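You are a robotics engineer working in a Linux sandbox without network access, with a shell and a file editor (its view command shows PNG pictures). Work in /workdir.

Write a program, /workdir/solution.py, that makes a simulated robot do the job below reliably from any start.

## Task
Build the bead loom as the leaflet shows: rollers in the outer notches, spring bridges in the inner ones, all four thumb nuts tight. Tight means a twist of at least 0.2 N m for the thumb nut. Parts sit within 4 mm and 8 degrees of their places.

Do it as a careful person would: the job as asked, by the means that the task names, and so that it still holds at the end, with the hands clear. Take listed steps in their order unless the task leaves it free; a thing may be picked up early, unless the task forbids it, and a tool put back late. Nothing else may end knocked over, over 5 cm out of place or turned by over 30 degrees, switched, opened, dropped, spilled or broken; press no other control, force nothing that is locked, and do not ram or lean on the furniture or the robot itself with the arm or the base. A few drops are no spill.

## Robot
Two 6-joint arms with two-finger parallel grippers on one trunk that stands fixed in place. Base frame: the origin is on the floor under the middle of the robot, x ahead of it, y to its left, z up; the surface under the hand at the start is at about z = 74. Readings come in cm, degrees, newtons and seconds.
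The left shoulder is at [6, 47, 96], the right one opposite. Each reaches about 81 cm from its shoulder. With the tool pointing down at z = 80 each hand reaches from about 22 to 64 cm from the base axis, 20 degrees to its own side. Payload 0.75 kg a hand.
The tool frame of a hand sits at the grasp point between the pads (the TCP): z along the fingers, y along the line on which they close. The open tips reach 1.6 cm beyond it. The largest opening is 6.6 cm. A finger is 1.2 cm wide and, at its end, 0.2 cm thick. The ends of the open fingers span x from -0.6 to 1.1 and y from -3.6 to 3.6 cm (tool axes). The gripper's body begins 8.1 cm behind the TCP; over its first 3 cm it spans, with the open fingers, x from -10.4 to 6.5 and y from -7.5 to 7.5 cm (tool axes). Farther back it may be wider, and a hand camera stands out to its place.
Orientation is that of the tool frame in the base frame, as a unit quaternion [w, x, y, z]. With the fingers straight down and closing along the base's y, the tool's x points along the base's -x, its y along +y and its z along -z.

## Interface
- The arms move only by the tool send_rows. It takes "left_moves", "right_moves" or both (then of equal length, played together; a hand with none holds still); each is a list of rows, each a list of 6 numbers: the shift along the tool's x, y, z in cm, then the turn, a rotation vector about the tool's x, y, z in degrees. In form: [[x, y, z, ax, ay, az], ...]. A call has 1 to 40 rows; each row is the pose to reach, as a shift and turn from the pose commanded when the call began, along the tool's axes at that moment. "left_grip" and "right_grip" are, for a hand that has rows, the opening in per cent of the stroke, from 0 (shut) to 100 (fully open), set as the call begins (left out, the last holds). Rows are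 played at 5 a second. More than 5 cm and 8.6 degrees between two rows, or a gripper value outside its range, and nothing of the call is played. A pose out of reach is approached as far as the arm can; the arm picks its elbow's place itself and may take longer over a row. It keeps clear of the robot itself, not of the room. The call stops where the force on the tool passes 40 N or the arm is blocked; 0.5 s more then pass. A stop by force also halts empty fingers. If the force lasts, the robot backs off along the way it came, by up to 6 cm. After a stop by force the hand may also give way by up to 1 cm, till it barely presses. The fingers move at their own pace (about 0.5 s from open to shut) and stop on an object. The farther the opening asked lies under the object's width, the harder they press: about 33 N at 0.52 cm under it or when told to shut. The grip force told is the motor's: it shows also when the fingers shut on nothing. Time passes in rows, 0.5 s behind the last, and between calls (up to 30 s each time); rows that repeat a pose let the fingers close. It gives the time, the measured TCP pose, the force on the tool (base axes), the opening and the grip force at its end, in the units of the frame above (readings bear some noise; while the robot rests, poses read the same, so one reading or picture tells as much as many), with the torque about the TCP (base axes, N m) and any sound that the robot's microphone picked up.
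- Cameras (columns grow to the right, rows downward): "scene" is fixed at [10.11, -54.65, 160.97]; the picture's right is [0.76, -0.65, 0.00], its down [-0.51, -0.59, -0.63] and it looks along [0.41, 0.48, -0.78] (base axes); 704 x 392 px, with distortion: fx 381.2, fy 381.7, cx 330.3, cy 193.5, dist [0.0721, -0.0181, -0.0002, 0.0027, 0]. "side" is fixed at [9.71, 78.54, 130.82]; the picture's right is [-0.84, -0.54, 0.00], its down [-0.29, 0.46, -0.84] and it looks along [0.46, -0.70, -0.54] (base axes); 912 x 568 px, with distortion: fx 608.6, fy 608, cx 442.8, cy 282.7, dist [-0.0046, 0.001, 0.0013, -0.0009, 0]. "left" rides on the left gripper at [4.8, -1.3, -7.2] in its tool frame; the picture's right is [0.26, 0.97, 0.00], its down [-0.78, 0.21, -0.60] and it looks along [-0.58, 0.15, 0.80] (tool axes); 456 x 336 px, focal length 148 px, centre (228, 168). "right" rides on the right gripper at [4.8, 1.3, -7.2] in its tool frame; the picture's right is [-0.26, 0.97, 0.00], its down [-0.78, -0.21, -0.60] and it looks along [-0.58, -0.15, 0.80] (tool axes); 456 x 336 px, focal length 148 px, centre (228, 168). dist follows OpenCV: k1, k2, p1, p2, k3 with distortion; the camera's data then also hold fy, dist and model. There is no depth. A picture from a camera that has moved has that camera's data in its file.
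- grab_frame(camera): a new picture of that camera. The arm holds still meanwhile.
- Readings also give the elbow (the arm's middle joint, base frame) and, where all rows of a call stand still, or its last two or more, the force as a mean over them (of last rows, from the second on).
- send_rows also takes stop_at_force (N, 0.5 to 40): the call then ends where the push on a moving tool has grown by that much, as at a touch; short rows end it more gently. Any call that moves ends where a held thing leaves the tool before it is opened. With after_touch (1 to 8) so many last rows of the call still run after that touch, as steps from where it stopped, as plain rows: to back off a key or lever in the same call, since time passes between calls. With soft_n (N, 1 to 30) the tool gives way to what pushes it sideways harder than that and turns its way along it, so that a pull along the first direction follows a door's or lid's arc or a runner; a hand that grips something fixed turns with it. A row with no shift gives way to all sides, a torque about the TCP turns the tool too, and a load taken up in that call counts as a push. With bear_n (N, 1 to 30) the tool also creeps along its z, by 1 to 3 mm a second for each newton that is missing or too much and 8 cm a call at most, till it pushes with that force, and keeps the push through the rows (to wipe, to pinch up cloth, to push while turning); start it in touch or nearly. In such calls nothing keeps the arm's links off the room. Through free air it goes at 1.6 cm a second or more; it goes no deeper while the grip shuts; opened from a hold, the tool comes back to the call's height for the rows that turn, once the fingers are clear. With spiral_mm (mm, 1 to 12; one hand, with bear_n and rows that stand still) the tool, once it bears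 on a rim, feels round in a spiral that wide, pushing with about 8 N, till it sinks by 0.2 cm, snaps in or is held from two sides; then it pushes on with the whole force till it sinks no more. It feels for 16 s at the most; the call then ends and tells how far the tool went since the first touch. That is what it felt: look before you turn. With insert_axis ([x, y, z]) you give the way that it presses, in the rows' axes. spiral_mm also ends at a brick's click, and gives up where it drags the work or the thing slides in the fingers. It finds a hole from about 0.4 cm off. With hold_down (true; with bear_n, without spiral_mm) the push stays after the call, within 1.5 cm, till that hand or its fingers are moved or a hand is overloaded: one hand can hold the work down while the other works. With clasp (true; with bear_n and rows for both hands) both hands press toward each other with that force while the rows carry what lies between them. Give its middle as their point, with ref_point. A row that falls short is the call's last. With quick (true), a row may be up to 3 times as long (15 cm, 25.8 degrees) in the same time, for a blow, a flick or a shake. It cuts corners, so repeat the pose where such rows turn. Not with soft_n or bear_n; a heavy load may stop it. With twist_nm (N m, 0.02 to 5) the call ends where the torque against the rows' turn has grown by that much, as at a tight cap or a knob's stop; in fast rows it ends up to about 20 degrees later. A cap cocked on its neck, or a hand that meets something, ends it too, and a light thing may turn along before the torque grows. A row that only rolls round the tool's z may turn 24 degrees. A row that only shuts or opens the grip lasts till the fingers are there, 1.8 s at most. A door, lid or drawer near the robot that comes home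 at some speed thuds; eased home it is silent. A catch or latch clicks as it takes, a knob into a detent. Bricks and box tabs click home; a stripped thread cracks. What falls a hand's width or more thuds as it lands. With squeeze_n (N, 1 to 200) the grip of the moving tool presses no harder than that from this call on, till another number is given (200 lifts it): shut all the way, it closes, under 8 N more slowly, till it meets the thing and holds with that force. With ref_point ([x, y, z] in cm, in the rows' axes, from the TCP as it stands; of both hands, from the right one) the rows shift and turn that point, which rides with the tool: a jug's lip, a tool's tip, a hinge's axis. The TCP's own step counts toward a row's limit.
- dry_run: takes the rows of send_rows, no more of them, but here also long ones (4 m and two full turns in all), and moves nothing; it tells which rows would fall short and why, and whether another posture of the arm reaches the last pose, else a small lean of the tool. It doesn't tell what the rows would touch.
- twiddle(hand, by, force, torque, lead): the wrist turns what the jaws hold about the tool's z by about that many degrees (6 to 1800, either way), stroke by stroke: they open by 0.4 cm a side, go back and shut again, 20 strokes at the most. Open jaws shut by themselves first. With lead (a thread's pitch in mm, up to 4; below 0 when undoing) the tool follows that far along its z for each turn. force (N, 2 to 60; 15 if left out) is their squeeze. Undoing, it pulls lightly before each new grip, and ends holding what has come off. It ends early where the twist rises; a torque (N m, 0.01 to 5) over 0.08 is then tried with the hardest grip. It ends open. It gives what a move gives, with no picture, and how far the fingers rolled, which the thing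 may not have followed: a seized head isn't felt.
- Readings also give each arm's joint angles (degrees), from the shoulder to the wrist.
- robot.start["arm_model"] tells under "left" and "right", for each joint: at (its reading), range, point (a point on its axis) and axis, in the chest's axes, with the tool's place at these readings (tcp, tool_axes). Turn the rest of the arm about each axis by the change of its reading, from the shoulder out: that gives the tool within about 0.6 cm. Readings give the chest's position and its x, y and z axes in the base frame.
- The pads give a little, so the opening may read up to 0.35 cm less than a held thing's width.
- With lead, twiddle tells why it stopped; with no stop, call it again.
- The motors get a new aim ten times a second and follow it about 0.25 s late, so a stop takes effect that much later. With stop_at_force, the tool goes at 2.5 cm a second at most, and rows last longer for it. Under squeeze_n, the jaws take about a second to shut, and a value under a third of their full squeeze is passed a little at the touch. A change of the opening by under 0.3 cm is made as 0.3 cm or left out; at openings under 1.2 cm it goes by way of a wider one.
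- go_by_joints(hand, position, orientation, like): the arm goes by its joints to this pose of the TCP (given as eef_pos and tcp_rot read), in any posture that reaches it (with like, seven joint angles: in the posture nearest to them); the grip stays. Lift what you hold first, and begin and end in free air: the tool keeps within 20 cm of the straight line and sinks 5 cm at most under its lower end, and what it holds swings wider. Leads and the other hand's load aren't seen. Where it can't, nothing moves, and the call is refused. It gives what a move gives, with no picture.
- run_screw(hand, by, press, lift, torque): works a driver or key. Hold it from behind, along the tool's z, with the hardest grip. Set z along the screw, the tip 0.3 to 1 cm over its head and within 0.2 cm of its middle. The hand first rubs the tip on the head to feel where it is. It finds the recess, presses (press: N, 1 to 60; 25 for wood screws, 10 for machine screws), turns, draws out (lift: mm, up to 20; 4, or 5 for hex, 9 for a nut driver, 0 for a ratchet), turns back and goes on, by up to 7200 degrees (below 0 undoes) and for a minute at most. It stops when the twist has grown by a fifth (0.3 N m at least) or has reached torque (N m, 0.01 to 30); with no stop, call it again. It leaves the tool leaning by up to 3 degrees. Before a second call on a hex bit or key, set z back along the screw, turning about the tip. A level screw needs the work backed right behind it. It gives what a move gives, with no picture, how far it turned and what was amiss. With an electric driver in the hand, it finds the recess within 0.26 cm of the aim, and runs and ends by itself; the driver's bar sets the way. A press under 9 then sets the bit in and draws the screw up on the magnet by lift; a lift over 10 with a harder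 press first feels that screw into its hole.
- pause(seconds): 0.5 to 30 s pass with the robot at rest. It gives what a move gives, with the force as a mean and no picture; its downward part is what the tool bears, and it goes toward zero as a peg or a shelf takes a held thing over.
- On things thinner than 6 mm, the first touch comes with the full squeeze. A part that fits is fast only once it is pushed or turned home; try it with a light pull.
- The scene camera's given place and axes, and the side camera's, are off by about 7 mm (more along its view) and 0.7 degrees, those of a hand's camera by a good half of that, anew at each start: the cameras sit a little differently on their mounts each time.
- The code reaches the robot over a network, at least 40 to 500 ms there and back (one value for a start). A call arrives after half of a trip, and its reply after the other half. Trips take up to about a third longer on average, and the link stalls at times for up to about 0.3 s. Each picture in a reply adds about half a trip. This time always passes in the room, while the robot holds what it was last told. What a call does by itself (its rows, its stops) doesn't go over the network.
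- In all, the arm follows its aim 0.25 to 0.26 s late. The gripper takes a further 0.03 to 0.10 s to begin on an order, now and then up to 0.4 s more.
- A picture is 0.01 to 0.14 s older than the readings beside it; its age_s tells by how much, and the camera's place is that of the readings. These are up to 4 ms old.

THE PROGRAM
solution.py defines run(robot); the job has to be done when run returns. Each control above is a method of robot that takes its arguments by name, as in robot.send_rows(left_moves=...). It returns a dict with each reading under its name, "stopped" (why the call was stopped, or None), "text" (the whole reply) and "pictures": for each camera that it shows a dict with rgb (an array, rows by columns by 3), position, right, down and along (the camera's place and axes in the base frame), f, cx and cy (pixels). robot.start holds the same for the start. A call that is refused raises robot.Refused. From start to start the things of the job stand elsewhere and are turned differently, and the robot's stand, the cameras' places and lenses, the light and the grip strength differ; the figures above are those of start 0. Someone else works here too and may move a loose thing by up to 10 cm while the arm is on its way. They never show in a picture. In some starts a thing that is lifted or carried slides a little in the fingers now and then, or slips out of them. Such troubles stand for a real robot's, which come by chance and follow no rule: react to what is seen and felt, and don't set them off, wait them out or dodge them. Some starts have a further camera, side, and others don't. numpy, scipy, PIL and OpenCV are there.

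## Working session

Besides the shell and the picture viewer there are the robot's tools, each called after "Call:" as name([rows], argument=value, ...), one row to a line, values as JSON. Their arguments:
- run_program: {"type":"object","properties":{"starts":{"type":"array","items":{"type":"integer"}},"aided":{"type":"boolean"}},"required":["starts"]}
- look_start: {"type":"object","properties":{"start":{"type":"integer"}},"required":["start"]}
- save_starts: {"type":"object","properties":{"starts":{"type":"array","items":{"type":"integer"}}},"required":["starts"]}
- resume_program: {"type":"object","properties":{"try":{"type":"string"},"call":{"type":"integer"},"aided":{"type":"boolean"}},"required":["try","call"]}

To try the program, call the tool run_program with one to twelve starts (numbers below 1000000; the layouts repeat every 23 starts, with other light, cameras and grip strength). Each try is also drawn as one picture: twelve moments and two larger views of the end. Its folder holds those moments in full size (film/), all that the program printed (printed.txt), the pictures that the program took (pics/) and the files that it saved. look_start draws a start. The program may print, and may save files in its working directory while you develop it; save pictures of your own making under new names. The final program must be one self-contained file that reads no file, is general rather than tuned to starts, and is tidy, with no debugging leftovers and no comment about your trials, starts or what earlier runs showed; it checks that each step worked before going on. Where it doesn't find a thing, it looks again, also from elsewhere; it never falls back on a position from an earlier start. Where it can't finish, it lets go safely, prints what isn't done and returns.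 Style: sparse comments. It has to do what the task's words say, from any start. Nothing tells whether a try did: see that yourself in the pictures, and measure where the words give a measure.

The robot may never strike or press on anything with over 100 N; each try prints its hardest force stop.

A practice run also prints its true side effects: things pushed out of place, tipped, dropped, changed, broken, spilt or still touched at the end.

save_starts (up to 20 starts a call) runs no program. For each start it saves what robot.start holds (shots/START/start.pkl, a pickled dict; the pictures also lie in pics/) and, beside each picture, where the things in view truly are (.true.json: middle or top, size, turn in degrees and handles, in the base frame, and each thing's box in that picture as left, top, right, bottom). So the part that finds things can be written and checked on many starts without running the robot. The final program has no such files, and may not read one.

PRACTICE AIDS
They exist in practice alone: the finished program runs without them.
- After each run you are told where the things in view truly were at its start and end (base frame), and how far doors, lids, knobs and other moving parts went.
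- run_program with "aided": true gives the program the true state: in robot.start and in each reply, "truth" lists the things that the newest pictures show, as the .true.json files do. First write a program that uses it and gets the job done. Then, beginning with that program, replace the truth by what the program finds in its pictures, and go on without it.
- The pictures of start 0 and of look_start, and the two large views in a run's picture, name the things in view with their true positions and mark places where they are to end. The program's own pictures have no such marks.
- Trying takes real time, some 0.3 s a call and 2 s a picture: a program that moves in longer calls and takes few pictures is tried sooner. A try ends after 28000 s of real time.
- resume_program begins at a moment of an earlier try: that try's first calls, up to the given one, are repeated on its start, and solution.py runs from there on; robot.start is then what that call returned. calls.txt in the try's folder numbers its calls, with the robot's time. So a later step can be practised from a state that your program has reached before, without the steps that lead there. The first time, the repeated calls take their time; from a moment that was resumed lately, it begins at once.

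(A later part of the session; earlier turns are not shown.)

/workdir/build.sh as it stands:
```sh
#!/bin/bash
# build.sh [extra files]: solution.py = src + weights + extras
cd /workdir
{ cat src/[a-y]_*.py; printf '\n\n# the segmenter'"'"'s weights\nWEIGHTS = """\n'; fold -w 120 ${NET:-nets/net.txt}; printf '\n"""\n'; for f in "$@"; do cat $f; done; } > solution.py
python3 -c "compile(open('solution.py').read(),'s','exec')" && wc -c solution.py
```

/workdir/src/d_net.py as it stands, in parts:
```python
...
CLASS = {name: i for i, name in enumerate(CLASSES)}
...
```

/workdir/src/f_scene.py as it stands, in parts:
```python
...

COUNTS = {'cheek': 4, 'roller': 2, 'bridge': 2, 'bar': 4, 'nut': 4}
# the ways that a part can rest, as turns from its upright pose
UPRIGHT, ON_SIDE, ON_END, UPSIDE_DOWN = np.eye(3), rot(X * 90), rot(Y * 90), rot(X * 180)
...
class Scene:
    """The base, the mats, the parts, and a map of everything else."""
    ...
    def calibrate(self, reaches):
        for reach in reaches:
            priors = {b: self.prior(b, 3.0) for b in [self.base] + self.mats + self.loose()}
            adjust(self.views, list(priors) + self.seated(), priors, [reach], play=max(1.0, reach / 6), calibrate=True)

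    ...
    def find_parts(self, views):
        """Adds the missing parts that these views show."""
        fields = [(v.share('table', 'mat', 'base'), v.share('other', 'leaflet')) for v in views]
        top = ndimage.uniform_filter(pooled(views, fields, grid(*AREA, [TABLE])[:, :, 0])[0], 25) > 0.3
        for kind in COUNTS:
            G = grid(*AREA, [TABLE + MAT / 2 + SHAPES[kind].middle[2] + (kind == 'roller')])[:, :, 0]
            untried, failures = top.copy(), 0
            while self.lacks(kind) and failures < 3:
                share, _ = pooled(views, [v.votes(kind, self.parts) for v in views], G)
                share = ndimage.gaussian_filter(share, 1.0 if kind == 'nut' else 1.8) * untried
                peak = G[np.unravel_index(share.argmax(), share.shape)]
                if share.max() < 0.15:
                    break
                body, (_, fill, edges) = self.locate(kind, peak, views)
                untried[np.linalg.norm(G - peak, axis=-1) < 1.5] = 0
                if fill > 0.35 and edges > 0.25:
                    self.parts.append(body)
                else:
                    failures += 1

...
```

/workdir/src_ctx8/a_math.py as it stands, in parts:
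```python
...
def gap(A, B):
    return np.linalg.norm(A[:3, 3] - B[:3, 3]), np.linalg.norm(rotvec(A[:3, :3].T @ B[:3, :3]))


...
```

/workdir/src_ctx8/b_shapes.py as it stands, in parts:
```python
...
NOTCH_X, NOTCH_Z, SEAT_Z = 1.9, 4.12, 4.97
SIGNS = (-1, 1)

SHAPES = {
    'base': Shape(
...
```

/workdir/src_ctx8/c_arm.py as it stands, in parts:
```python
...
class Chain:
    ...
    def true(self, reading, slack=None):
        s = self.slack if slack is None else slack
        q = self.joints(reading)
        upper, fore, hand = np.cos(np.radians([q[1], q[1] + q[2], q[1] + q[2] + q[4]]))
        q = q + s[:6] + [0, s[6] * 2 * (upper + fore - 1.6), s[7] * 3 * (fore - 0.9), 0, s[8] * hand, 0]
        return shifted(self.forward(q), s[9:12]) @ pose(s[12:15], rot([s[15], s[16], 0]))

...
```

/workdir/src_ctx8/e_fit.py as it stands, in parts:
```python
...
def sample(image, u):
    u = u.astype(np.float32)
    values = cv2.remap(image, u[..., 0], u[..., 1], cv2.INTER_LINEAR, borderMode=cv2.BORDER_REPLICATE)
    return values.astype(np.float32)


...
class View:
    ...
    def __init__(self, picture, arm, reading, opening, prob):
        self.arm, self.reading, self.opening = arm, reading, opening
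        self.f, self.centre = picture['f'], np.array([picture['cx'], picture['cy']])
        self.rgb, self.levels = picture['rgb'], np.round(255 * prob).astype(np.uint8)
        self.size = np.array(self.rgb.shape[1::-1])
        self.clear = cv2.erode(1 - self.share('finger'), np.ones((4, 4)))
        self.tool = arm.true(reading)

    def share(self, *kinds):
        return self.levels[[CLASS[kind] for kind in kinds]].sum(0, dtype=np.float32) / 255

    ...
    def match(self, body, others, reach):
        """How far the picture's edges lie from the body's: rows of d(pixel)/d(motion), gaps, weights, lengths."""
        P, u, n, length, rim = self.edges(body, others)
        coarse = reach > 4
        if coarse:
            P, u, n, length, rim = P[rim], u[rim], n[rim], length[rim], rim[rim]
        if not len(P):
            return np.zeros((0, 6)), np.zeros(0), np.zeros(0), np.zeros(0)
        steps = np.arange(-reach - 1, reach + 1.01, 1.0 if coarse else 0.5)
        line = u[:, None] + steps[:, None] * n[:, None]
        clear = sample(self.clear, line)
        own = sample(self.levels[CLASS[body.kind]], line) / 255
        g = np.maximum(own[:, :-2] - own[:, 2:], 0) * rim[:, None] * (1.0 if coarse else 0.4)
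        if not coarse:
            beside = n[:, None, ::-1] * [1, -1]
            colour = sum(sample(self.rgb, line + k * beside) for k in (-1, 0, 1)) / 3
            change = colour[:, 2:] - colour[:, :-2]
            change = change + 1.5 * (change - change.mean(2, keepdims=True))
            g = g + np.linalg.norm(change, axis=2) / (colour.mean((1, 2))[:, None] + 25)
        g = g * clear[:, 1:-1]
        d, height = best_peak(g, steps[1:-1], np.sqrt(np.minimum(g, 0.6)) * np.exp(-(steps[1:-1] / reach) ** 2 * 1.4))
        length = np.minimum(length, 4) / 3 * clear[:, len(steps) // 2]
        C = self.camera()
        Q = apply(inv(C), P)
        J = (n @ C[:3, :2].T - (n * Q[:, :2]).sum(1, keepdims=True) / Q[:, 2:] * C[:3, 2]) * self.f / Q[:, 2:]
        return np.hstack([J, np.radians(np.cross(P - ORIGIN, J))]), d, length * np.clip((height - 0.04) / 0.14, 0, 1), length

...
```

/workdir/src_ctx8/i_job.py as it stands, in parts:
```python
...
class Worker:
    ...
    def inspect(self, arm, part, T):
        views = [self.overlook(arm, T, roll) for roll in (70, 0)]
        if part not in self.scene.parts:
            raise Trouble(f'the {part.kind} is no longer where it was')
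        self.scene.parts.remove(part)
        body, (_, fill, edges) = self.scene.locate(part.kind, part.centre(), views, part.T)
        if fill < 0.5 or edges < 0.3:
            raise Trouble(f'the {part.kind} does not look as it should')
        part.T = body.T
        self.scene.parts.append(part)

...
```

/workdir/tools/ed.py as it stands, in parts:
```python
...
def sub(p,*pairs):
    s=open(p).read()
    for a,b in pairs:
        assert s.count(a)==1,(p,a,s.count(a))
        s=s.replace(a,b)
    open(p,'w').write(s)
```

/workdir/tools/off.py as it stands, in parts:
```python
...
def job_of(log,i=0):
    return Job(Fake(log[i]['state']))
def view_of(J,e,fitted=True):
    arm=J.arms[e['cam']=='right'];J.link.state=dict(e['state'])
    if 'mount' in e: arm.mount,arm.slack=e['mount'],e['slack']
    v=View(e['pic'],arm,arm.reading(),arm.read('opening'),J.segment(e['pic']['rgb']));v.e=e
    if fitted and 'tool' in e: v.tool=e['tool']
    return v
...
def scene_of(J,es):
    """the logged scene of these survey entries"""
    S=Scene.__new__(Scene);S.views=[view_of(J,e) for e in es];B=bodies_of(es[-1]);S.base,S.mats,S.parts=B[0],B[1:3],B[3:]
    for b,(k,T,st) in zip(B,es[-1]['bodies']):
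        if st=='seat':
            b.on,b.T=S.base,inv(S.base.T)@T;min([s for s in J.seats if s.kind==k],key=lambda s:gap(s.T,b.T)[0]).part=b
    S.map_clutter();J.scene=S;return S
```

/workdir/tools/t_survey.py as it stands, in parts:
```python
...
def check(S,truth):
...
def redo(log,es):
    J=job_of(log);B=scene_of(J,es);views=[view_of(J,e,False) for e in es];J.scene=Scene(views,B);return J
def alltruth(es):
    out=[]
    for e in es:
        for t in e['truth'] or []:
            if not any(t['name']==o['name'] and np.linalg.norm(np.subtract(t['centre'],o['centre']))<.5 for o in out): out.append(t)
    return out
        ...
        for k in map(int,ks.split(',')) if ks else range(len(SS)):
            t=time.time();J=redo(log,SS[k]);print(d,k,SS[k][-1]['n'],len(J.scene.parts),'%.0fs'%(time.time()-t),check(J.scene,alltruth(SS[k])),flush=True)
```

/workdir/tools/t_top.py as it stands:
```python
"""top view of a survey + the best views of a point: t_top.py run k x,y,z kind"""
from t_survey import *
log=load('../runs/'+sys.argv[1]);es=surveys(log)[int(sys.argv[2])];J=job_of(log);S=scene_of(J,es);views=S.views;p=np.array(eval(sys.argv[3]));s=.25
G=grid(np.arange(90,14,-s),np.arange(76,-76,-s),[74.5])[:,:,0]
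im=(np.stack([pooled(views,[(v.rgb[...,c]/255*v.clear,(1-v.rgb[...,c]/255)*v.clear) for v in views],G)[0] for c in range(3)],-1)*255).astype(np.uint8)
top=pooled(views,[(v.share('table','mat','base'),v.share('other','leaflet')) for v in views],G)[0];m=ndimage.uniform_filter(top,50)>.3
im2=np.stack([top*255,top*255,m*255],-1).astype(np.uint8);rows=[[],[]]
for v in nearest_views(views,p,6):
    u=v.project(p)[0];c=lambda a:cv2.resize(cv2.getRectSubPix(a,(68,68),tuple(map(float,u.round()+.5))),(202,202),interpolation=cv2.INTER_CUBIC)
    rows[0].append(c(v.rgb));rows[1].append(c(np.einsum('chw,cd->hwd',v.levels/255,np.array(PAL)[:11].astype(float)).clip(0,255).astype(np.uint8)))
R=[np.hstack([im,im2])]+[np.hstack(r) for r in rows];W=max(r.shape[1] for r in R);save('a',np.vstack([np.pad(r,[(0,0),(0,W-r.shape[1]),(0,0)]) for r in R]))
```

```bash
cd /workdir; PYTHONPATH=tools python3 - <<'E'
from ed import *
sub('src/e_fit.py',
("""        own = sample(self.levels[CLASS[body.kind]], line) / 255
        g = np.maximum(own[:, :-2] - own[:, 2:], 0) * rim[:, None] * (1.0 if coarse else 0.4)
""","""        own = sample(self.levels[CLASS[body.kind]], line) / 255
        g = own[:, :-2] - own[:, 2:]
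        if body.kind not in COUNTS:
            hidden = sample(self.parts, line) / 255
            g = g - np.maximum(hidden[:, 2:] - hidden[:, :-2], 0)
        g = np.maximum(g, 0) * rim[:, None] * (1.0 if coarse else 0.4)
"""),
("""        self.size = np.array(self.rgb.shape[1::-1])
""","""        self.size, self.parts = np.array(self.rgb.shape[1::-1]), (250 * self.share(*COUNTS)).astype(np.uint8)
"""))
sub('src/f_scene.py',
("""COUNTS = {'cheek': 4, 'roller': 2, 'bridge': 2, 'bar': 4, 'nut': 4}
""",""),
("play=max(1.0, reach / 6), calibrate=True","calibrate=True"),
("if fill > 0.35 and edges > 0.25:","if fill > 0 and edges > 0.25 and fill + edges > 0.65:"))
sub('src/b_shapes.py',("""SIGNS = (-1, 1)
""","""SIGNS = (-1, 1)
COUNTS = {'cheek': 4, 'roller': 2, 'bridge': 2, 'bar': 4, 'nut': 4}
"""))
sub('src/i_job.py',("if fill < 0.5 or edges < 0.3:","if edges < 0.3 or fill + edges < 0.85:"))
E
cd tools; PYTHONPATH=. python3 - <<'E'
from ed import *
sub('tools/t_survey.py',("""    J=job_of(log);B=scene_of(J,es);views=[view_of(J,e,False) for e in es];J.scene=Scene(views,B);return J
""","""    J=job_of(log);B=scene_of(J,es);views=B.views;prev=[e for e in log if e.get('survey') and e['n']<es[0]['n']]
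    for a in J.arms: a.slack=[e for e in prev if e['cam']==a.name][-1]['slack'] if prev else 0*a.slack
    for v in views: v.tool=v.arm.true(v.reading)
    J.scene=Scene(views,B if prev else None);return J
"""),("""check(J.scene,alltruth(SS[k])),flush""","""np.max([gap(v.tool,v.arm.true(v.reading)) for v in J.scene.views],0).round(2),check(J.scene,alltruth(SS[k])),flush"""))
E
ls -d ../runs/01[5-7]_* | while read d; do [ -f $d/log.pkl ] && [ -f $d/pics0.bin ] && basename $d; done | tr '\n' ' '; python3 t_survey.py 017_start76:1,2,3 017_start75:0,1
```

```text
016_start46 016_start49 016_start53 016_start54 016_start55 016_start56 016_start57 016_start58 016_start59 016_start60 016_start66 016_start68 017_start75 017_start76 017_start77 017_start79 017_start83 017_start76 1 102 16 32s [0.59 0.66] []
017_start76 2 161 16 31s [0.15 0.47] []
017_start76 3 495 15 26s [0.19 0.55] ['MISSED bridge[52.9, -21.8, 75.5] t0']
017_start75 0 43 16 33s [0.64 0.71] []
017_start75 1 102 16 31s [0.57 1.6 ] []
```

```bash
cd /workdir; ./build.sh exp/dev.py; tail -1 nets/n3.log
```

```text
300683 solution.py
28000 7454s loss 0.450 [0.92 0.96 0.95 0.94 0.93 0.85 0.82 0.72 0.8  0.88 0.96]
```

Call:
run_program(starts=[95,99,100,102,103,104,112,114,92,101], aided=true)

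```text
start 95: the program ran to its end; ended at 1389 s after 725 calls; force stops 0; side effects: none; picture: runs/018_start95/film.png
truly, at the start (base frame, cm): loom base middle [42.5, -9.6, 78.4], turned 177.0 degrees; warp roller middle [41.6, 27.3, 75.9], turned 82.0 degrees; spring bridge middle [30.7, 27.3, 74.6], turned -31.0 degrees; loom cheek middle [53.0, 18.4, 77.5], turned -88.0 degrees; clamp bar middle [47.3, 18.2, 75.3], turned -88.0 degrees; loom cheek middle [64.7, 30.5, 76.7], turned 161.0 degrees; clamp bar middle [41.8, 18.0, 75.3], turned -88.0 degrees; warp roller middle [32.5, -46.4, 75.9], turned 67.0 degrees; spring bridge middle [30.6, -39.2, 76.2], turned -89.0 degrees; loom cheek middle [69.1, -43.0, 76.7], turned 51.0 degrees; clamp bar middle [47.7, -41.7, 75.3], turned -32.0 degrees; loom cheek middle [51.9, -30.4, 77.5], turned -65.0 degrees; clamp bar middle [30.3, -32.7, 75.2], turned 9.0 degrees; thumb nut middle [32.0, 10.9, 74.7], turned -175.0 degrees; thumb nut middle [50.7, 30.9, 75.5], turned 81.0 degrees; thumb nut middle [43.9, -23.9, 74.7], turned -141.0 degrees
truly, at the end (base frame, cm): loom base middle [32.4, -6.0, 78.4], turned 92.0 degrees; warp roller middle [32.0, 5.8, 80.1], turned 92.0 degrees; spring bridge middle [47.2, 0.2, 75.5], turned -180.0 degrees; loom cheek middle [27.2, 3.8, 78.2], turned -88.0 degrees; clamp bar middle [47.4, 18.2, 75.3], turned -88.0 degrees; loom cheek middle [36.8, 4.2, 78.2], turned 92.0 degrees; clamp bar middle [41.9, 18.0, 75.3], turned -88.0 degrees; warp roller middle [33.0, -17.9, 80.0], turned 92.0 degrees; spring bridge middle [32.7, -14.1, 81.1], turned -88.0 degrees; loom cheek middle [37.5, -15.8, 78.2], turned 92.0 degrees; clamp bar middle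 [47.7, -41.7, 75.3], turned -32.0 degrees; loom cheek middle [28.0, -16.2, 78.2], turned 92.0 degrees; clamp bar middle [30.3, -32.7, 75.2], turned 9.0 degrees; thumb nut middle [32.0, 10.9, 74.7], turned -175.0 degrees; thumb nut middle [50.8, 30.9, 75.5], turned 81.0 degrees; thumb nut middle [43.9, -23.9, 74.7], turned -141.0 degrees
Again: the roller has slipped out
Again: the bridge has shifted in the fingers
Again: no loose bridge is in sight
Again: no loose bridge is in sight
Again: no loose bridge is in sight
Again: no loose bridge is in sight
Again: no loose bridge is in sight
Again: no loose bridge is in sight
Again: no loose bridge is in sight
Not done: 1 bridge(s) not in place, 4 bar(s) not in place, 4 nut(s) not in place, 4 nut(s) not tight
seated ccccrr-b-------- cpu 272 ['211684']

start 99: the program ran to its end; ended at 2651 s after 1277 calls; force stops 0; side effects: none; picture: runs/018_start99/film.png
truly, at the start (base frame, cm): loom base middle [53.7, -6.9, 78.4], turned 177.0 degrees; warp roller middle [53.9, 23.8, 75.9], turned 141.0 degrees; spring bridge middle [40.4, 15.8, 75.5], turned -179.0 degrees; loom cheek middle [62.0, 12.3, 77.5], turned -90.0 degrees; clamp bar middle [56.3, 12.3, 75.3], turned -90.0 degrees; loom cheek middle [76.1, 23.2, 76.7], turned 112.0 degrees; clamp bar middle [50.8, 12.3, 75.3], turned -90.0 degrees; warp roller middle [46.7, -48.2, 75.9], turned -86.0 degrees; spring bridge middle [54.1, -42.5, 76.3], turned 69.0 degrees; loom cheek middle [63.8, -32.3, 77.5], turned -116.0 degrees; clamp bar middle [56.3, -35.3, 75.3], turned -90.0 degrees; loom cheek middle [68.8, -49.3, 75.3], turned 52.0 degrees; clamp bar middle [50.8, -35.3, 75.3], turned -90.0 degrees; thumb nut middle [56.6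, 4.6, 74.7], turned 117.0 degrees; thumb nut middle [45.0, 14.9, 75.5], turned 90.0 degrees; thumb nut middle [40.5, -29.0, 74.7], turned -7.0 degrees
truly, at the end (base frame, cm): loom base middle [35.9, -3.1, 78.4], turned 100.0 degrees; warp roller middle [34.0, 8.5, 80.0], turned 100.0 degrees; spring bridge middle [34.6, 4.8, 81.1], turned -80.0 degrees; loom cheek middle [29.5, 5.8, 78.2], turned -80.0 degrees; clamp bar middle [39.0, 7.5, 81.0], turned -81.0 degrees; loom cheek middle [38.9, 7.5, 78.2], turned -80.0 degrees; clamp bar middle [29.5, 5.8, 81.0], turned -80.0 degrees; warp roller middle [37.9, -14.7, 80.0], turned -80.0 degrees; spring bridge middle [37.4, -11.1, 81.1], turned 100.0 degrees; loom cheek middle [32.9, -13.8, 78.2], turned -80.0 degrees; clamp bar middle [42.3, -12.1, 81.0], turned -81.0 degrees; loom cheek middle [42.3, -12.1, 78.2], turned 100.0 degrees; clamp bar middle [33.0, -13.8, 81.0], turned -81.0 degrees; thumb nut middle [29.5, 5.9, 82.3], turned 87.0 degrees; thumb nut middle [38.9, 7.5, 82.3], turned 62.0 degrees; thumb nut middle [42.4, -12.2, 82.3], turned -13.0 degrees
Again: the base is not where it was
Again: the other hand does not see the cheek
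Again: no loose roller is in sight
The loom is built and all four nuts are tight.
seated ccccrrbbbbbbnnnn cpu 294 ['208400']

start 100: the program ran to its end; ended at 1080 s after 528 calls; force stops 0; side effects: none; picture: runs/018_start100/film.png
truly, at the start (base frame, cm): loom base middle [47.9, 7.5, 78.4], turned 8.0 degrees; warp roller middle [44.5, 41.0, 75.9], turned -83.0 degrees; spring bridge middle [45.1, 36.1, 76.3], turned -83.0 degrees; loom cheek middle [65.6, 39.9, 76.7], turned -90.0 degrees; clamp bar middle [55.1, 37.0, 75.3], turned -42.0 degrees; loom cheek middle [71.8, 39.1, 76.7], turned -111.0 degrees; clamp bar middle [47.4, 28.6, 75.3], turned -83.0 degrees; warp roller middle [50.5, -32.5, 75.9], turned -94.0 degrees; spring bridge middle [50.8, -27.5, 76.3], turned -94.0 degrees; loom cheek middle [63.7, -20.6, 77.5], turned -94.0 degrees; clamp bar middle [58.1, -20.2, 75.3], turned -94.0 degrees; loom cheek middle [70.4, -33.1, 74.9], turned -105.0 degrees; clamp bar middle [52.6, -19.9, 75.3], turned -94.0 degrees; thumb nut middle [45.8, 19.7, 74.7], turned 93.0 degrees; thumb nut middle [40.8, 29.8, 75.5], turned -101.0 degrees; thumb nut middle [48.6, -16.3, 75.5], turned 26.0 degrees
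truly, at the end (base frame, cm): loom base middle [37.5, 1.4, 78.4], turned 83.0 degrees; warp roller middle [44.5, 41.0, 75.9], turned -83.0 degrees; spring bridge middle [45.1, 36.1, 76.3], turned -83.0 degrees; loom cheek middle [43.5, 10.8, 78.2], turned 82.0 degrees; clamp bar middle [55.1, 37.0, 75.3], turned -42.0 degrees; loom cheek middle [34.0, 12.0, 78.2], turned 83.0 degrees; clamp bar middle [47.4, 28.6, 75.3], turned -83.0 degrees; warp roller middle [50.5, -32.4, 75.9], turned -94.0 degrees; spring bridge middle [50.8, -27.5, 76.3], turned -94.0 degrees; loom cheek middle [31.5, -7.8, 78.2], turned 83.0 degrees; clamp bar middle [58.1, -20.2, 75.3], turned -94.0 degrees; loom cheek middle [76.2, -35.2, 74.9], turned -165.0 degrees; clamp bar middle [52.6, -19.9, 75.3], turned -94.0 degrees; thumb nut middle [45.8, 19.7, 74.7], turned 93.0 degrees; thumb nut middle [40.8, 29.8, 75.5], turned -101.0 degrees; thumb nut middle [48.6, -16.3, 75.5], turned 26.0 degrees
Again: there is no way to take a cheek
Again: there is no way to take a cheek
Again: there is no way to take a cheek
Again: there is no way to take a cheek
Again: there is no way to take a cheek
Again: there is no way to take a cheek
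Again: there is no way to take a cheek
Again: there is no way to take a cheek
Not done: 1 cheek(s) not in place, 2 roller(s) not in place, 2 bridge(s) not in place, 4 bar(s) not in place, 4 nut(s) not in place, 4 nut(s) not tight
seated -ccc------------ cpu 305 ['218944']

start 102: the program ran to its end; ended at 1943 s after 1139 calls; force stops 0; side effects: none; picture: runs/018_start102/film.png
truly, at the start (base frame, cm): loom base middle [42.8, 5.6, 78.4], turned -93.0 degrees; warp roller middle [45.2, 41.8, 75.9], turned 61.0 degrees; spring bridge middle [39.5, 35.0, 76.3], turned -90.0 degrees; loom cheek middle [53.9, 28.7, 77.5], turned -123.0 degrees; clamp bar middle [46.3, 27.3, 75.3], turned -90.0 degrees; loom cheek middle [59.4, 41.2, 74.9], turned -76.0 degrees; clamp bar middle [37.9, 30.6, 75.3], turned -35.0 degrees; warp roller middle [41.6, -33.4, 75.9], turned -89.0 degrees; spring bridge middle [39.4, -26.4, 76.3], turned -88.0 degrees; loom cheek middle [54.0, -23.8, 77.5], turned -86.0 degrees; clamp bar middle [48.1, -20.6, 75.3], turned -89.0 degrees; loom cheek middle [56.3, -34.3, 77.5], turned 49.0 degrees; clamp bar middle [38.2, -19.0, 75.3], turned -163.0 degrees; thumb nut middle [33.2, 25.2, 75.5], turned -2.0 degrees; thumb nut middle [30.4, 31.8, 74.8], turned -36.0 degrees; thumb nut middle [30.4, -17.8, 74.7], turned 180.0 degrees
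truly, at the end (base frame, cm): loom base middle [35.7, 2.9, 78.4], turned -94.0 degrees; warp roller middle [36.6, 14.7, 80.0], turned 86.0 degrees; spring bridge middle [36.4, 11.0, 81.1], turned -94.0 degrees; loom cheek middle [31.6, 13.2, 78.2], turned 87.0 degrees; clamp bar middle [41.2, 12.6, 81.0], turned -92.0 degrees; loom cheek middle [41.2, 12.5, 78.2], turned -94.0 degrees; clamp bar middle [31.6, 13.2, 81.0], turned -93.0 degrees; warp roller middle [34.9, -8.9, 80.0], turned -94.0 degrees; spring bridge middle [35.1, -5.2, 81.1], turned -94.0 degrees; loom cheek middle [39.8, -7.4, 78.2], turned -94.0 degrees; clamp bar middle [39.8, -7.4, 81.0], turned 87.0 degrees; loom cheek middle [30.3, -6.7, 78.2], turned 86.0 degrees; clamp bar middle [30.2, -6.7, 81.0], turned -92.0 degrees; thumb nut middle [31.6, 13.2, 82.3], turned -29.0 degrees; thumb nut middle [41.2, 12.5, 82.3], turned 180.0 degrees; thumb nut middle [30.2, -6.8, 82.3], turned -178.0 degrees
Again: the roller does not look as it should
The loom is built and all four nuts are tight.
seated ccccrrbbbbbbnnnn cpu 208 ['210256']

start 103: the program ran to its end; ended at 3181 s after 1770 calls; force stops 0; side effects: care basket was pushed out of place; picture: runs/018_start103/film.png
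truly, at the start (base frame, cm): loom base middle [53.2, 10.1, 78.4], turned 85.0 degrees; warp roller middle [28.9, 50.8, 75.1], turned -15.0 degrees; spring bridge middle [44.5, 40.0, 76.3], turned -90.0 degrees; loom cheek middle [57.0, 32.3, 77.5], turned -90.0 degrees; clamp bar middle [55.1, 40.9, 75.3], turned -60.0 degrees; loom cheek middle [74.2, 44.1, 76.7], turned -137.0 degrees; clamp bar middle [45.8, 32.3, 75.3], turned -90.0 degrees; warp roller middle [43.5, -27.5, 75.9], turned -87.0 degrees; spring bridge middle [43.3, -22.5, 76.3], turned -87.0 degrees; loom cheek middle [57.2, -16.4, 77.5], turned -173.0 degrees; clamp bar middle [53.3, -23.2, 75.3], turned -85.0 degrees; loom cheek middle [69.5, -27.6, 76.7], turned -105.0 degrees; clamp bar middle [54.2, -10.7, 75.3], turned 117.0 degrees; thumb nut middle [28.8, 22.3, 74.7], turned 161.0 degrees; thumb nut middle [42.8, 45.0, 75.6], turned -45.0 degrees; thumb nut middle [36.0, -31.9, 74.8], turned -147.0 degrees
truly, at the end (base frame, cm): loom base middle [30.3, -7.8, 78.4], turned 94.0 degrees; warp roller middle [29.6, 4.1, 80.0], turned -86.0 degrees; spring bridge middle [29.6, 0.4, 81.1], turned -86.0 degrees; loom cheek middle [24.8, 1.9, 78.2], turned -86.0 degrees; clamp bar middle [24.8, 1.9, 81.0], turned -86.0 degrees; loom cheek middle [34.5, 2.5, 78.2], turned 94.0 degrees; clamp bar middle [34.4, 2.5, 81.0], turned -86.0 degrees; warp roller middle [31.2, -19.6, 80.0], turned -86.0 degrees; spring bridge middle [30.8, -15.9, 81.1], turned -87.0 degrees; loom cheek middle [26.2, -18.1, 78.2], turned -86.0 degrees; clamp bar middle [26.2, -18.1, 81.0], turned -86.0 degrees; loom cheek middle [35.7, -17.5, 78.2], turned -86.0 degrees; clamp bar middle [35.7, -17.5, 81.0],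 turned -85.0 degrees; thumb nut middle [24.9, 1.8, 82.9], turned 140.0 degrees; thumb nut middle [40.5, 4.9, 82.7], turned -64.0 degrees; thumb nut middle [35.7, -17.5, 82.3], turned -59.0 degrees
Again: no loose bar is in sight
Again: the bar does not go into its seat
Again: the base is not where it was
Again: the nut has slipped out
Again: the nut has slipped out
Again: the fingers did not close on the nut
Again: the base is not where it was
Again: the nut has slipped out
Again: no loose nut is in sight
Again: no loose bar is in sight
Again: no loose bar is in sight
Again: no loose bar is in sight
Again: no loose bar is in sight
Again: no loose bar is in sight
Again: no loose bar is in sight
Not done: 1 bar(s) not in place, 1 nut(s) not in place, 2 nut(s) not tight
seated ccccrrbbbb-bnn-n cpu 500 ['218996']

start 104: the program ran to its end; ended at 2297 s after 1127 calls; force stops 0; side effects: none; picture: runs/018_start104/film.png
truly, at the start (base frame, cm): loom base middle [40.7, -1.3, 78.4], turned 48.0 degrees; warp roller middle [44.5, 35.0, 75.9], turned -90.0 degrees; spring bridge middle [37.6, 27.2, 76.3], turned 82.0 degrees; loom cheek middle [57.0, 22.3, 77.5], turned -90.0 degrees; clamp bar middle [51.8, 24.5, 75.3], turned -14.0 degrees; loom cheek middle [73.1, 32.7, 76.7], turned -48.0 degrees; clamp bar middle [56.0, 32.8, 75.3], turned -49.0 degrees; warp roller middle [44.5, -38.0, 75.9], turned -90.0 degrees; spring bridge middle [44.5, -33.0, 76.3], turned -90.0 degrees; loom cheek middle [57.0, -25.3, 77.5], turned -90.0 degrees; clamp bar middle [52.7, -26.4, 75.3], turned 74.0 degrees; loom cheek middle [64.6, -39.2, 76.7], turned 25.0 degrees; clamp bar middle [49.0, -19.4, 74.9], turned 2.0 degrees; thumb nut middle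 [44.4, 16.4, 75.0], turned -173.0 degrees; thumb nut middle [35.6, 37.4, 74.8], turned -146.0 degrees; thumb nut middle [38.8, -19.6, 75.2], turned 129.0 degrees
truly, at the end (base frame, cm): loom base middle [36.4, 0.1, 78.4], turned 85.0 degrees; warp roller middle [37.5, 11.9, 80.0], turned -95.0 degrees; spring bridge middle [37.2, 8.2, 81.1], turned 85.0 degrees; loom cheek middle [32.4, 10.4, 78.2], turned -95.0 degrees; clamp bar middle [32.4, 10.4, 81.0], turned -93.0 degrees; loom cheek middle [42.1, 9.7, 78.2], turned -95.0 degrees; clamp bar middle [42.0, 9.7, 81.0], turned 86.0 degrees; warp roller middle [35.6, -11.8, 80.0], turned -95.0 degrees; spring bridge middle [35.7, -8.0, 81.1], turned -95.0 degrees; loom cheek middle [30.8, -9.5, 78.2], turned -94.0 degrees; clamp bar middle [30.8, -9.5, 81.0], turned 85.0 degrees; loom cheek middle [40.5, -10.3, 78.2], turned 85.0 degrees; clamp bar middle [40.5, -10.3, 81.0], turned 85.0 degrees; thumb nut middle [42.0, 9.6, 82.3], turned -162.0 degrees; thumb nut middle [32.4, 10.4, 82.3], turned 142.0 degrees; thumb nut middle [40.4, -10.3, 82.3], turned 106.0 degrees
Again: no loose bar is in sight
The loom is built and all four nuts are tight.
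seated ccccrrbbbbbbnnnn cpu 197 ['213056']

start 112: the program ran to its end; ended at 2307 s after 1106 calls; force stops 0; side effects: none; picture: runs/018_start112/film.png
truly, at the start (base frame, cm): loom base middle [42.6, 0.3, 78.4], turned 177.0 degrees; warp roller middle [38.3, 52.7, 75.1], turned -116.0 degrees; spring bridge middle [39.5, 35.0, 76.3], turned -90.0 degrees; loom cheek middle [52.8, 28.9, 77.5], turned -41.0 degrees; clamp bar middle [42.6, 29.7, 75.3], turned -121.0 degrees; loom cheek middle [53.5, 38.3, 77.5], turned -136.0 degrees; clamp bar middle [30.8, 26.4, 74.9], turned -88.0 degrees; warp roller middle [46.1, -34.5, 75.9], turned 109.0 degrees; spring bridge middle [39.5, -28.0, 76.3], turned -90.0 degrees; loom cheek middle [52.3, -22.8, 77.5], turned 79.0 degrees; clamp bar middle [42.2, -14.2, 74.9], turned 177.0 degrees; loom cheek middle [63.2, -32.3, 76.7], turned -46.0 degrees; clamp bar middle [33.5, -34.4, 75.3], turned 86.0 degrees; thumb nut middle [37.4, 22.5, 75.5], turned 152.0 degrees; thumb nut middle [35.7, 28.7, 75.5], turned -150.0 degrees; thumb nut middle [33.4, -13.8, 75.3], turned -5.0 degrees
truly, at the end (base frame, cm): loom base middle [34.3, 5.4, 78.4], turned -98.0 degrees; warp roller middle [36.0, 17.2, 80.0], turned -98.0 degrees; spring bridge middle [35.4, 13.5, 81.1], turned -98.0 degrees; loom cheek middle [30.9, 16.0, 78.2], turned -98.0 degrees; clamp bar middle [31.0, 16.0, 81.0], turned 81.0 degrees; loom cheek middle [40.4, 14.7, 78.2], turned 82.0 degrees; clamp bar middle [40.5, 14.7, 81.0], turned 80.0 degrees; warp roller middle [32.8, -6.3, 80.0], turned 82.0 degrees; spring bridge middle [33.2, -2.6, 81.1], turned -98.0 degrees; loom cheek middle [28.2, -3.8, 78.2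], turned 82.0 degrees; clamp bar middle [37.7, -5.1, 81.0], turned 82.0 degrees; loom cheek middle [37.7, -5.1, 78.2], turned 82.0 degrees; clamp bar middle [28.2, -3.8, 81.0], turned 81.0 degrees; thumb nut middle [40.4, 14.6, 82.3], turned 167.0 degrees; thumb nut middle [30.9, 16.0, 82.3], turned 161.0 degrees; thumb nut middle [37.7, -5.2, 82.3], turned -13.0 degrees
Again: the bar has shifted in the fingers
Again: no loose bar is in sight
The loom is built and all four nuts are tight.
seated ccccrrbbbbbbnnnn cpu 241 ['214424']

start 114: the program ran to its end; ended at 2260 s after 1390 calls; force stops 0; side effects: none; picture: runs/018_start114/film.png
truly, at the start (base frame, cm): loom base middle [43.9, -4.2, 78.4], turned -9.0 degrees; warp roller middle [44.5, 25.0, 75.9], turned -90.0 degrees; spring bridge middle [54.6, 30.6, 74.6], turned -81.0 degrees; loom cheek middle [66.6, 24.3, 76.7], turned -157.0 degrees; clamp bar middle [51.3, 12.3, 75.3], turned -90.0 degrees; loom cheek middle [57.0, 22.7, 77.5], turned -90.0 degrees; clamp bar middle [46.6, 13.9, 75.3], turned -97.0 degrees; warp roller middle [39.8, -52.2, 75.6], turned 16.0 degrees; spring bridge middle [40.1, -36.1, 76.3], turned -179.0 degrees; loom cheek middle [57.0, -35.3, 77.5], turned -90.0 degrees; clamp bar middle [51.6, -37.6, 75.3], turned -72.0 degrees; loom cheek middle [58.5, -46.4, 77.5], turned 53.0 degrees; clamp bar middle [45.8, -35.3, 75.3], turned -90.0 degrees; thumb nut middle [29.7, 9.7, 74.7], turned -71.0 degrees; thumb nut middle [41.9, 13.5, 75.5], turned -155.0 degrees; thumb nut middle [35.9, -30.9, 75.0], turned 101.0 degrees
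truly, at the end (base frame, cm): loom base middle [32.1, -14.1, 78.4], turned -86.0 degrees; warp roller middle [31.4, -2.3, 80.0], turned -85.0 degrees; spring bridge middle [31.6, -6.0, 81.1], turned -85.0 degrees; loom cheek middle [37.7, -23.7, 78.2], turned -86.0 degrees; clamp bar middle [28.1, -24.4, 81.0], turned 94.0 degrees; loom cheek middle [28.2, -24.4, 78.2], turned 94.0 degrees; clamp bar middle [36.2, -3.7, 81.0], turned -87.0 degrees; warp roller middle [33.1, -25.9, 80.0], turned 94.0 degrees; spring bridge middle [32.7, -22.2, 81.1], turned 94.0 degrees; loom cheek middle [36.2, -3.7, 78.2], turned -86.0 degrees; clamp bar middle [37.7, -23.7, 81.0], turned -85.0 degrees; loom cheek middle [26.6, -4.5, 78.2], turned 94.0 degrees; clamp bar middle [26.6, -4.4, 81.0], turned -86.0 degrees; thumb nut middle [36.2, -3.7, 82.3], turned -73.0 degrees; thumb nut middle [26.6, -4.5, 82.3], turned 175.0 degrees; thumb nut middle [37.7, -23.7, 82.3], turned -145.0 degrees
Again: no loose bar is in sight
Again: the bar does not sit down
Again: the bar does not go into its seat
The loom is built and all four nuts are tight.
seated ccccrrbbbbbbnnnn cpu 265 ['214024']

start 92: the program ran to its end; ended at 2558 s after 1351 calls; force stops 0; side effects: none; picture: runs/018_start92/film.png
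truly, at the start (base frame, cm): loom base middle [48.8, -2.3, 78.4], turned -98.0 degrees; warp roller middle [42.8, 45.1, 75.1], turned 106.0 degrees; spring bridge middle [51.5, 30.5, 76.3], turned 89.0 degrees; loom cheek middle [65.4, 29.9, 77.5], turned -178.0 degrees; clamp bar middle [58.2, 23.2, 75.3], turned -85.0 degrees; loom cheek middle [77.5, 36.8, 76.7], turned 108.0 degrees; clamp bar middle [54.7, 22.9, 75.3], turned 104.0 degrees; warp roller middle [41.5, -42.4, 75.6], turned -37.0 degrees; spring bridge middle [47.7, -26.1, 76.3], turned -159.0 degrees; loom cheek middle [64.0, -22.8, 77.5], turned -33.0 degrees; clamp bar middle [53.6, -24.1, 75.3], turned 66.0 degrees; loom cheek middle [63.1, -38.9, 77.5], turned -86.0 degrees; clamp bar middle [56.3, -37.7, 75.3], turned -38.0 degrees; thumb nut middle [42.4, 19.2, 75.3], turned 95.0 degrees; thumb nut middle [61.5, 34.6, 75.5], turned 115.0 degrees; thumb nut middle [40.6, -23.2, 74.8], turned -178.0 degrees
truly, at the end (base frame, cm): loom base middle [38.0, 1.1, 78.4], turned -95.0 degrees; warp roller middle [39.2, 12.9, 80.0], turned 85.0 degrees; spring bridge middle [38.6, 9.2, 81.1], turned 85.0 degrees; loom cheek middle [34.1, 11.4, 78.2], turned 85.0 degrees; clamp bar middle [43.8, 10.6, 81.0], turned -97.0 degrees; loom cheek middle [43.7, 10.6, 78.2], turned -95.0 degrees; clamp bar middle [34.1, 11.4, 81.0], turned 85.0 degrees; warp roller middle [37.1, -10.7, 80.0], turned -96.0 degrees; spring bridge middle [37.2, -7.0, 81.1], turned 85.0 degrees; loom cheek middle [41.9, -9.3, 78.2], turned 85.0 degrees; clamp bar middle [41.9, -9.3, 81.0], turned 85.0 degrees; loom cheek middle [32.4, -8.4, 78.2], turned -95.0 degrees; clamp bar middle [32.3, -8.4, 81.0], turned 85.0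 degrees; thumb nut middle [43.7, 10.6, 82.3], turned -147.0 degrees; thumb nut middle [34.2, 11.5, 82.3], turned 69.0 degrees; thumb nut middle [32.3, -8.4, 82.3], turned -128.0 degrees
Again: the fingers do not get down
Again: the bar does not sit down
Again: the nut has shifted in the fingers
Again: no loose nut is in sight
The loom is built and all four nuts are tight.
seated ccccrrbbbbbbnnnn cpu 281 ['205868']

start 101: the program ran to its end; ended at 1642 s after 999 calls; force stops 0; side effects: none; picture: runs/018_start101/film.png
truly, at the start (base frame, cm): loom base middle [39.7, -2.1, 78.4], turned 126.0 degrees; warp roller middle [53.4, 35.4, 75.9], turned -114.0 degrees; spring bridge middle [44.5, 30.0, 76.3], turned -90.0 degrees; loom cheek middle [57.1, 27.7, 77.5], turned 140.0 degrees; clamp bar middle [44.9, 24.2, 75.3], turned 93.0 degrees; loom cheek middle [67.9, 34.6, 76.7], turned 56.0 degrees; clamp bar middle [35.3, 23.5, 74.5], turned -90.0 degrees; warp roller middle [44.5, -38.0, 75.9], turned -90.0 degrees; spring bridge middle [44.5, -33.0, 76.3], turned -90.0 degrees; loom cheek middle [57.5, -21.1, 77.5], turned 74.0 degrees; clamp bar middle [51.1, -22.4, 75.3], turned -86.0 degrees; loom cheek middle [58.4, -32.4, 77.5], turned -42.0 degrees; clamp bar middle [42.5, -26.9, 75.3], turned -5.0 degrees; thumb nut middle [33.5, 17.2, 74.7], turned 49.0 degrees; thumb nut middle [40.5, 22.2, 75.5], turned -15.0 degrees; thumb nut middle [35.5, -30.9, 74.8], turned 42.0 degrees
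truly, at the end (base frame, cm): loom base middle [36.9, -2.2, 78.4], turned 89.0 degrees; warp roller middle [37.1, 9.6, 80.0], turned -90.0 degrees; spring bridge middle [37.1, 5.9, 81.1], turned -91.0 degrees; loom cheek middle [32.2, 7.8, 78.2], turned 90.0 degrees; clamp bar middle [32.2, 7.8, 81.0], turned 90.0 degrees; loom cheek middle [41.8, 7.8, 78.2], turned -91.0 degrees; clamp bar middle [41.8, 7.7, 81.0], turned -91.0 degrees; warp roller middle [36.8, -14.0, 80.0], turned -90.0 degrees; spring bridge middle [36.9, -10.3, 81.1], turned -90.0 degrees; loom cheek middle [32.1, -12.1, 78.2], turned 89.0 degrees; clamp bar middle [41.6, -12.2, 81.0], turned -91.0 degrees; loom cheek middle [41.6, -12.2, 78.2], turned 89.0 degrees; clamp bar middle [32.1, -12.1, 81.0], turned 90.0 degrees; thumb nut middle [41.8, 7.8, 82.3], turned 24.0 degrees; thumb nut middle [32.2, 7.9, 82.3], turned -55.0 degrees; thumb nut middle [41.6, -12.2, 82.3], turned 76.0 degrees
Again: the bar does not look as it should
The loom is built and all four nuts are tight.
seated ccccrrbbbbbbnnnn cpu 193 ['208104']
```

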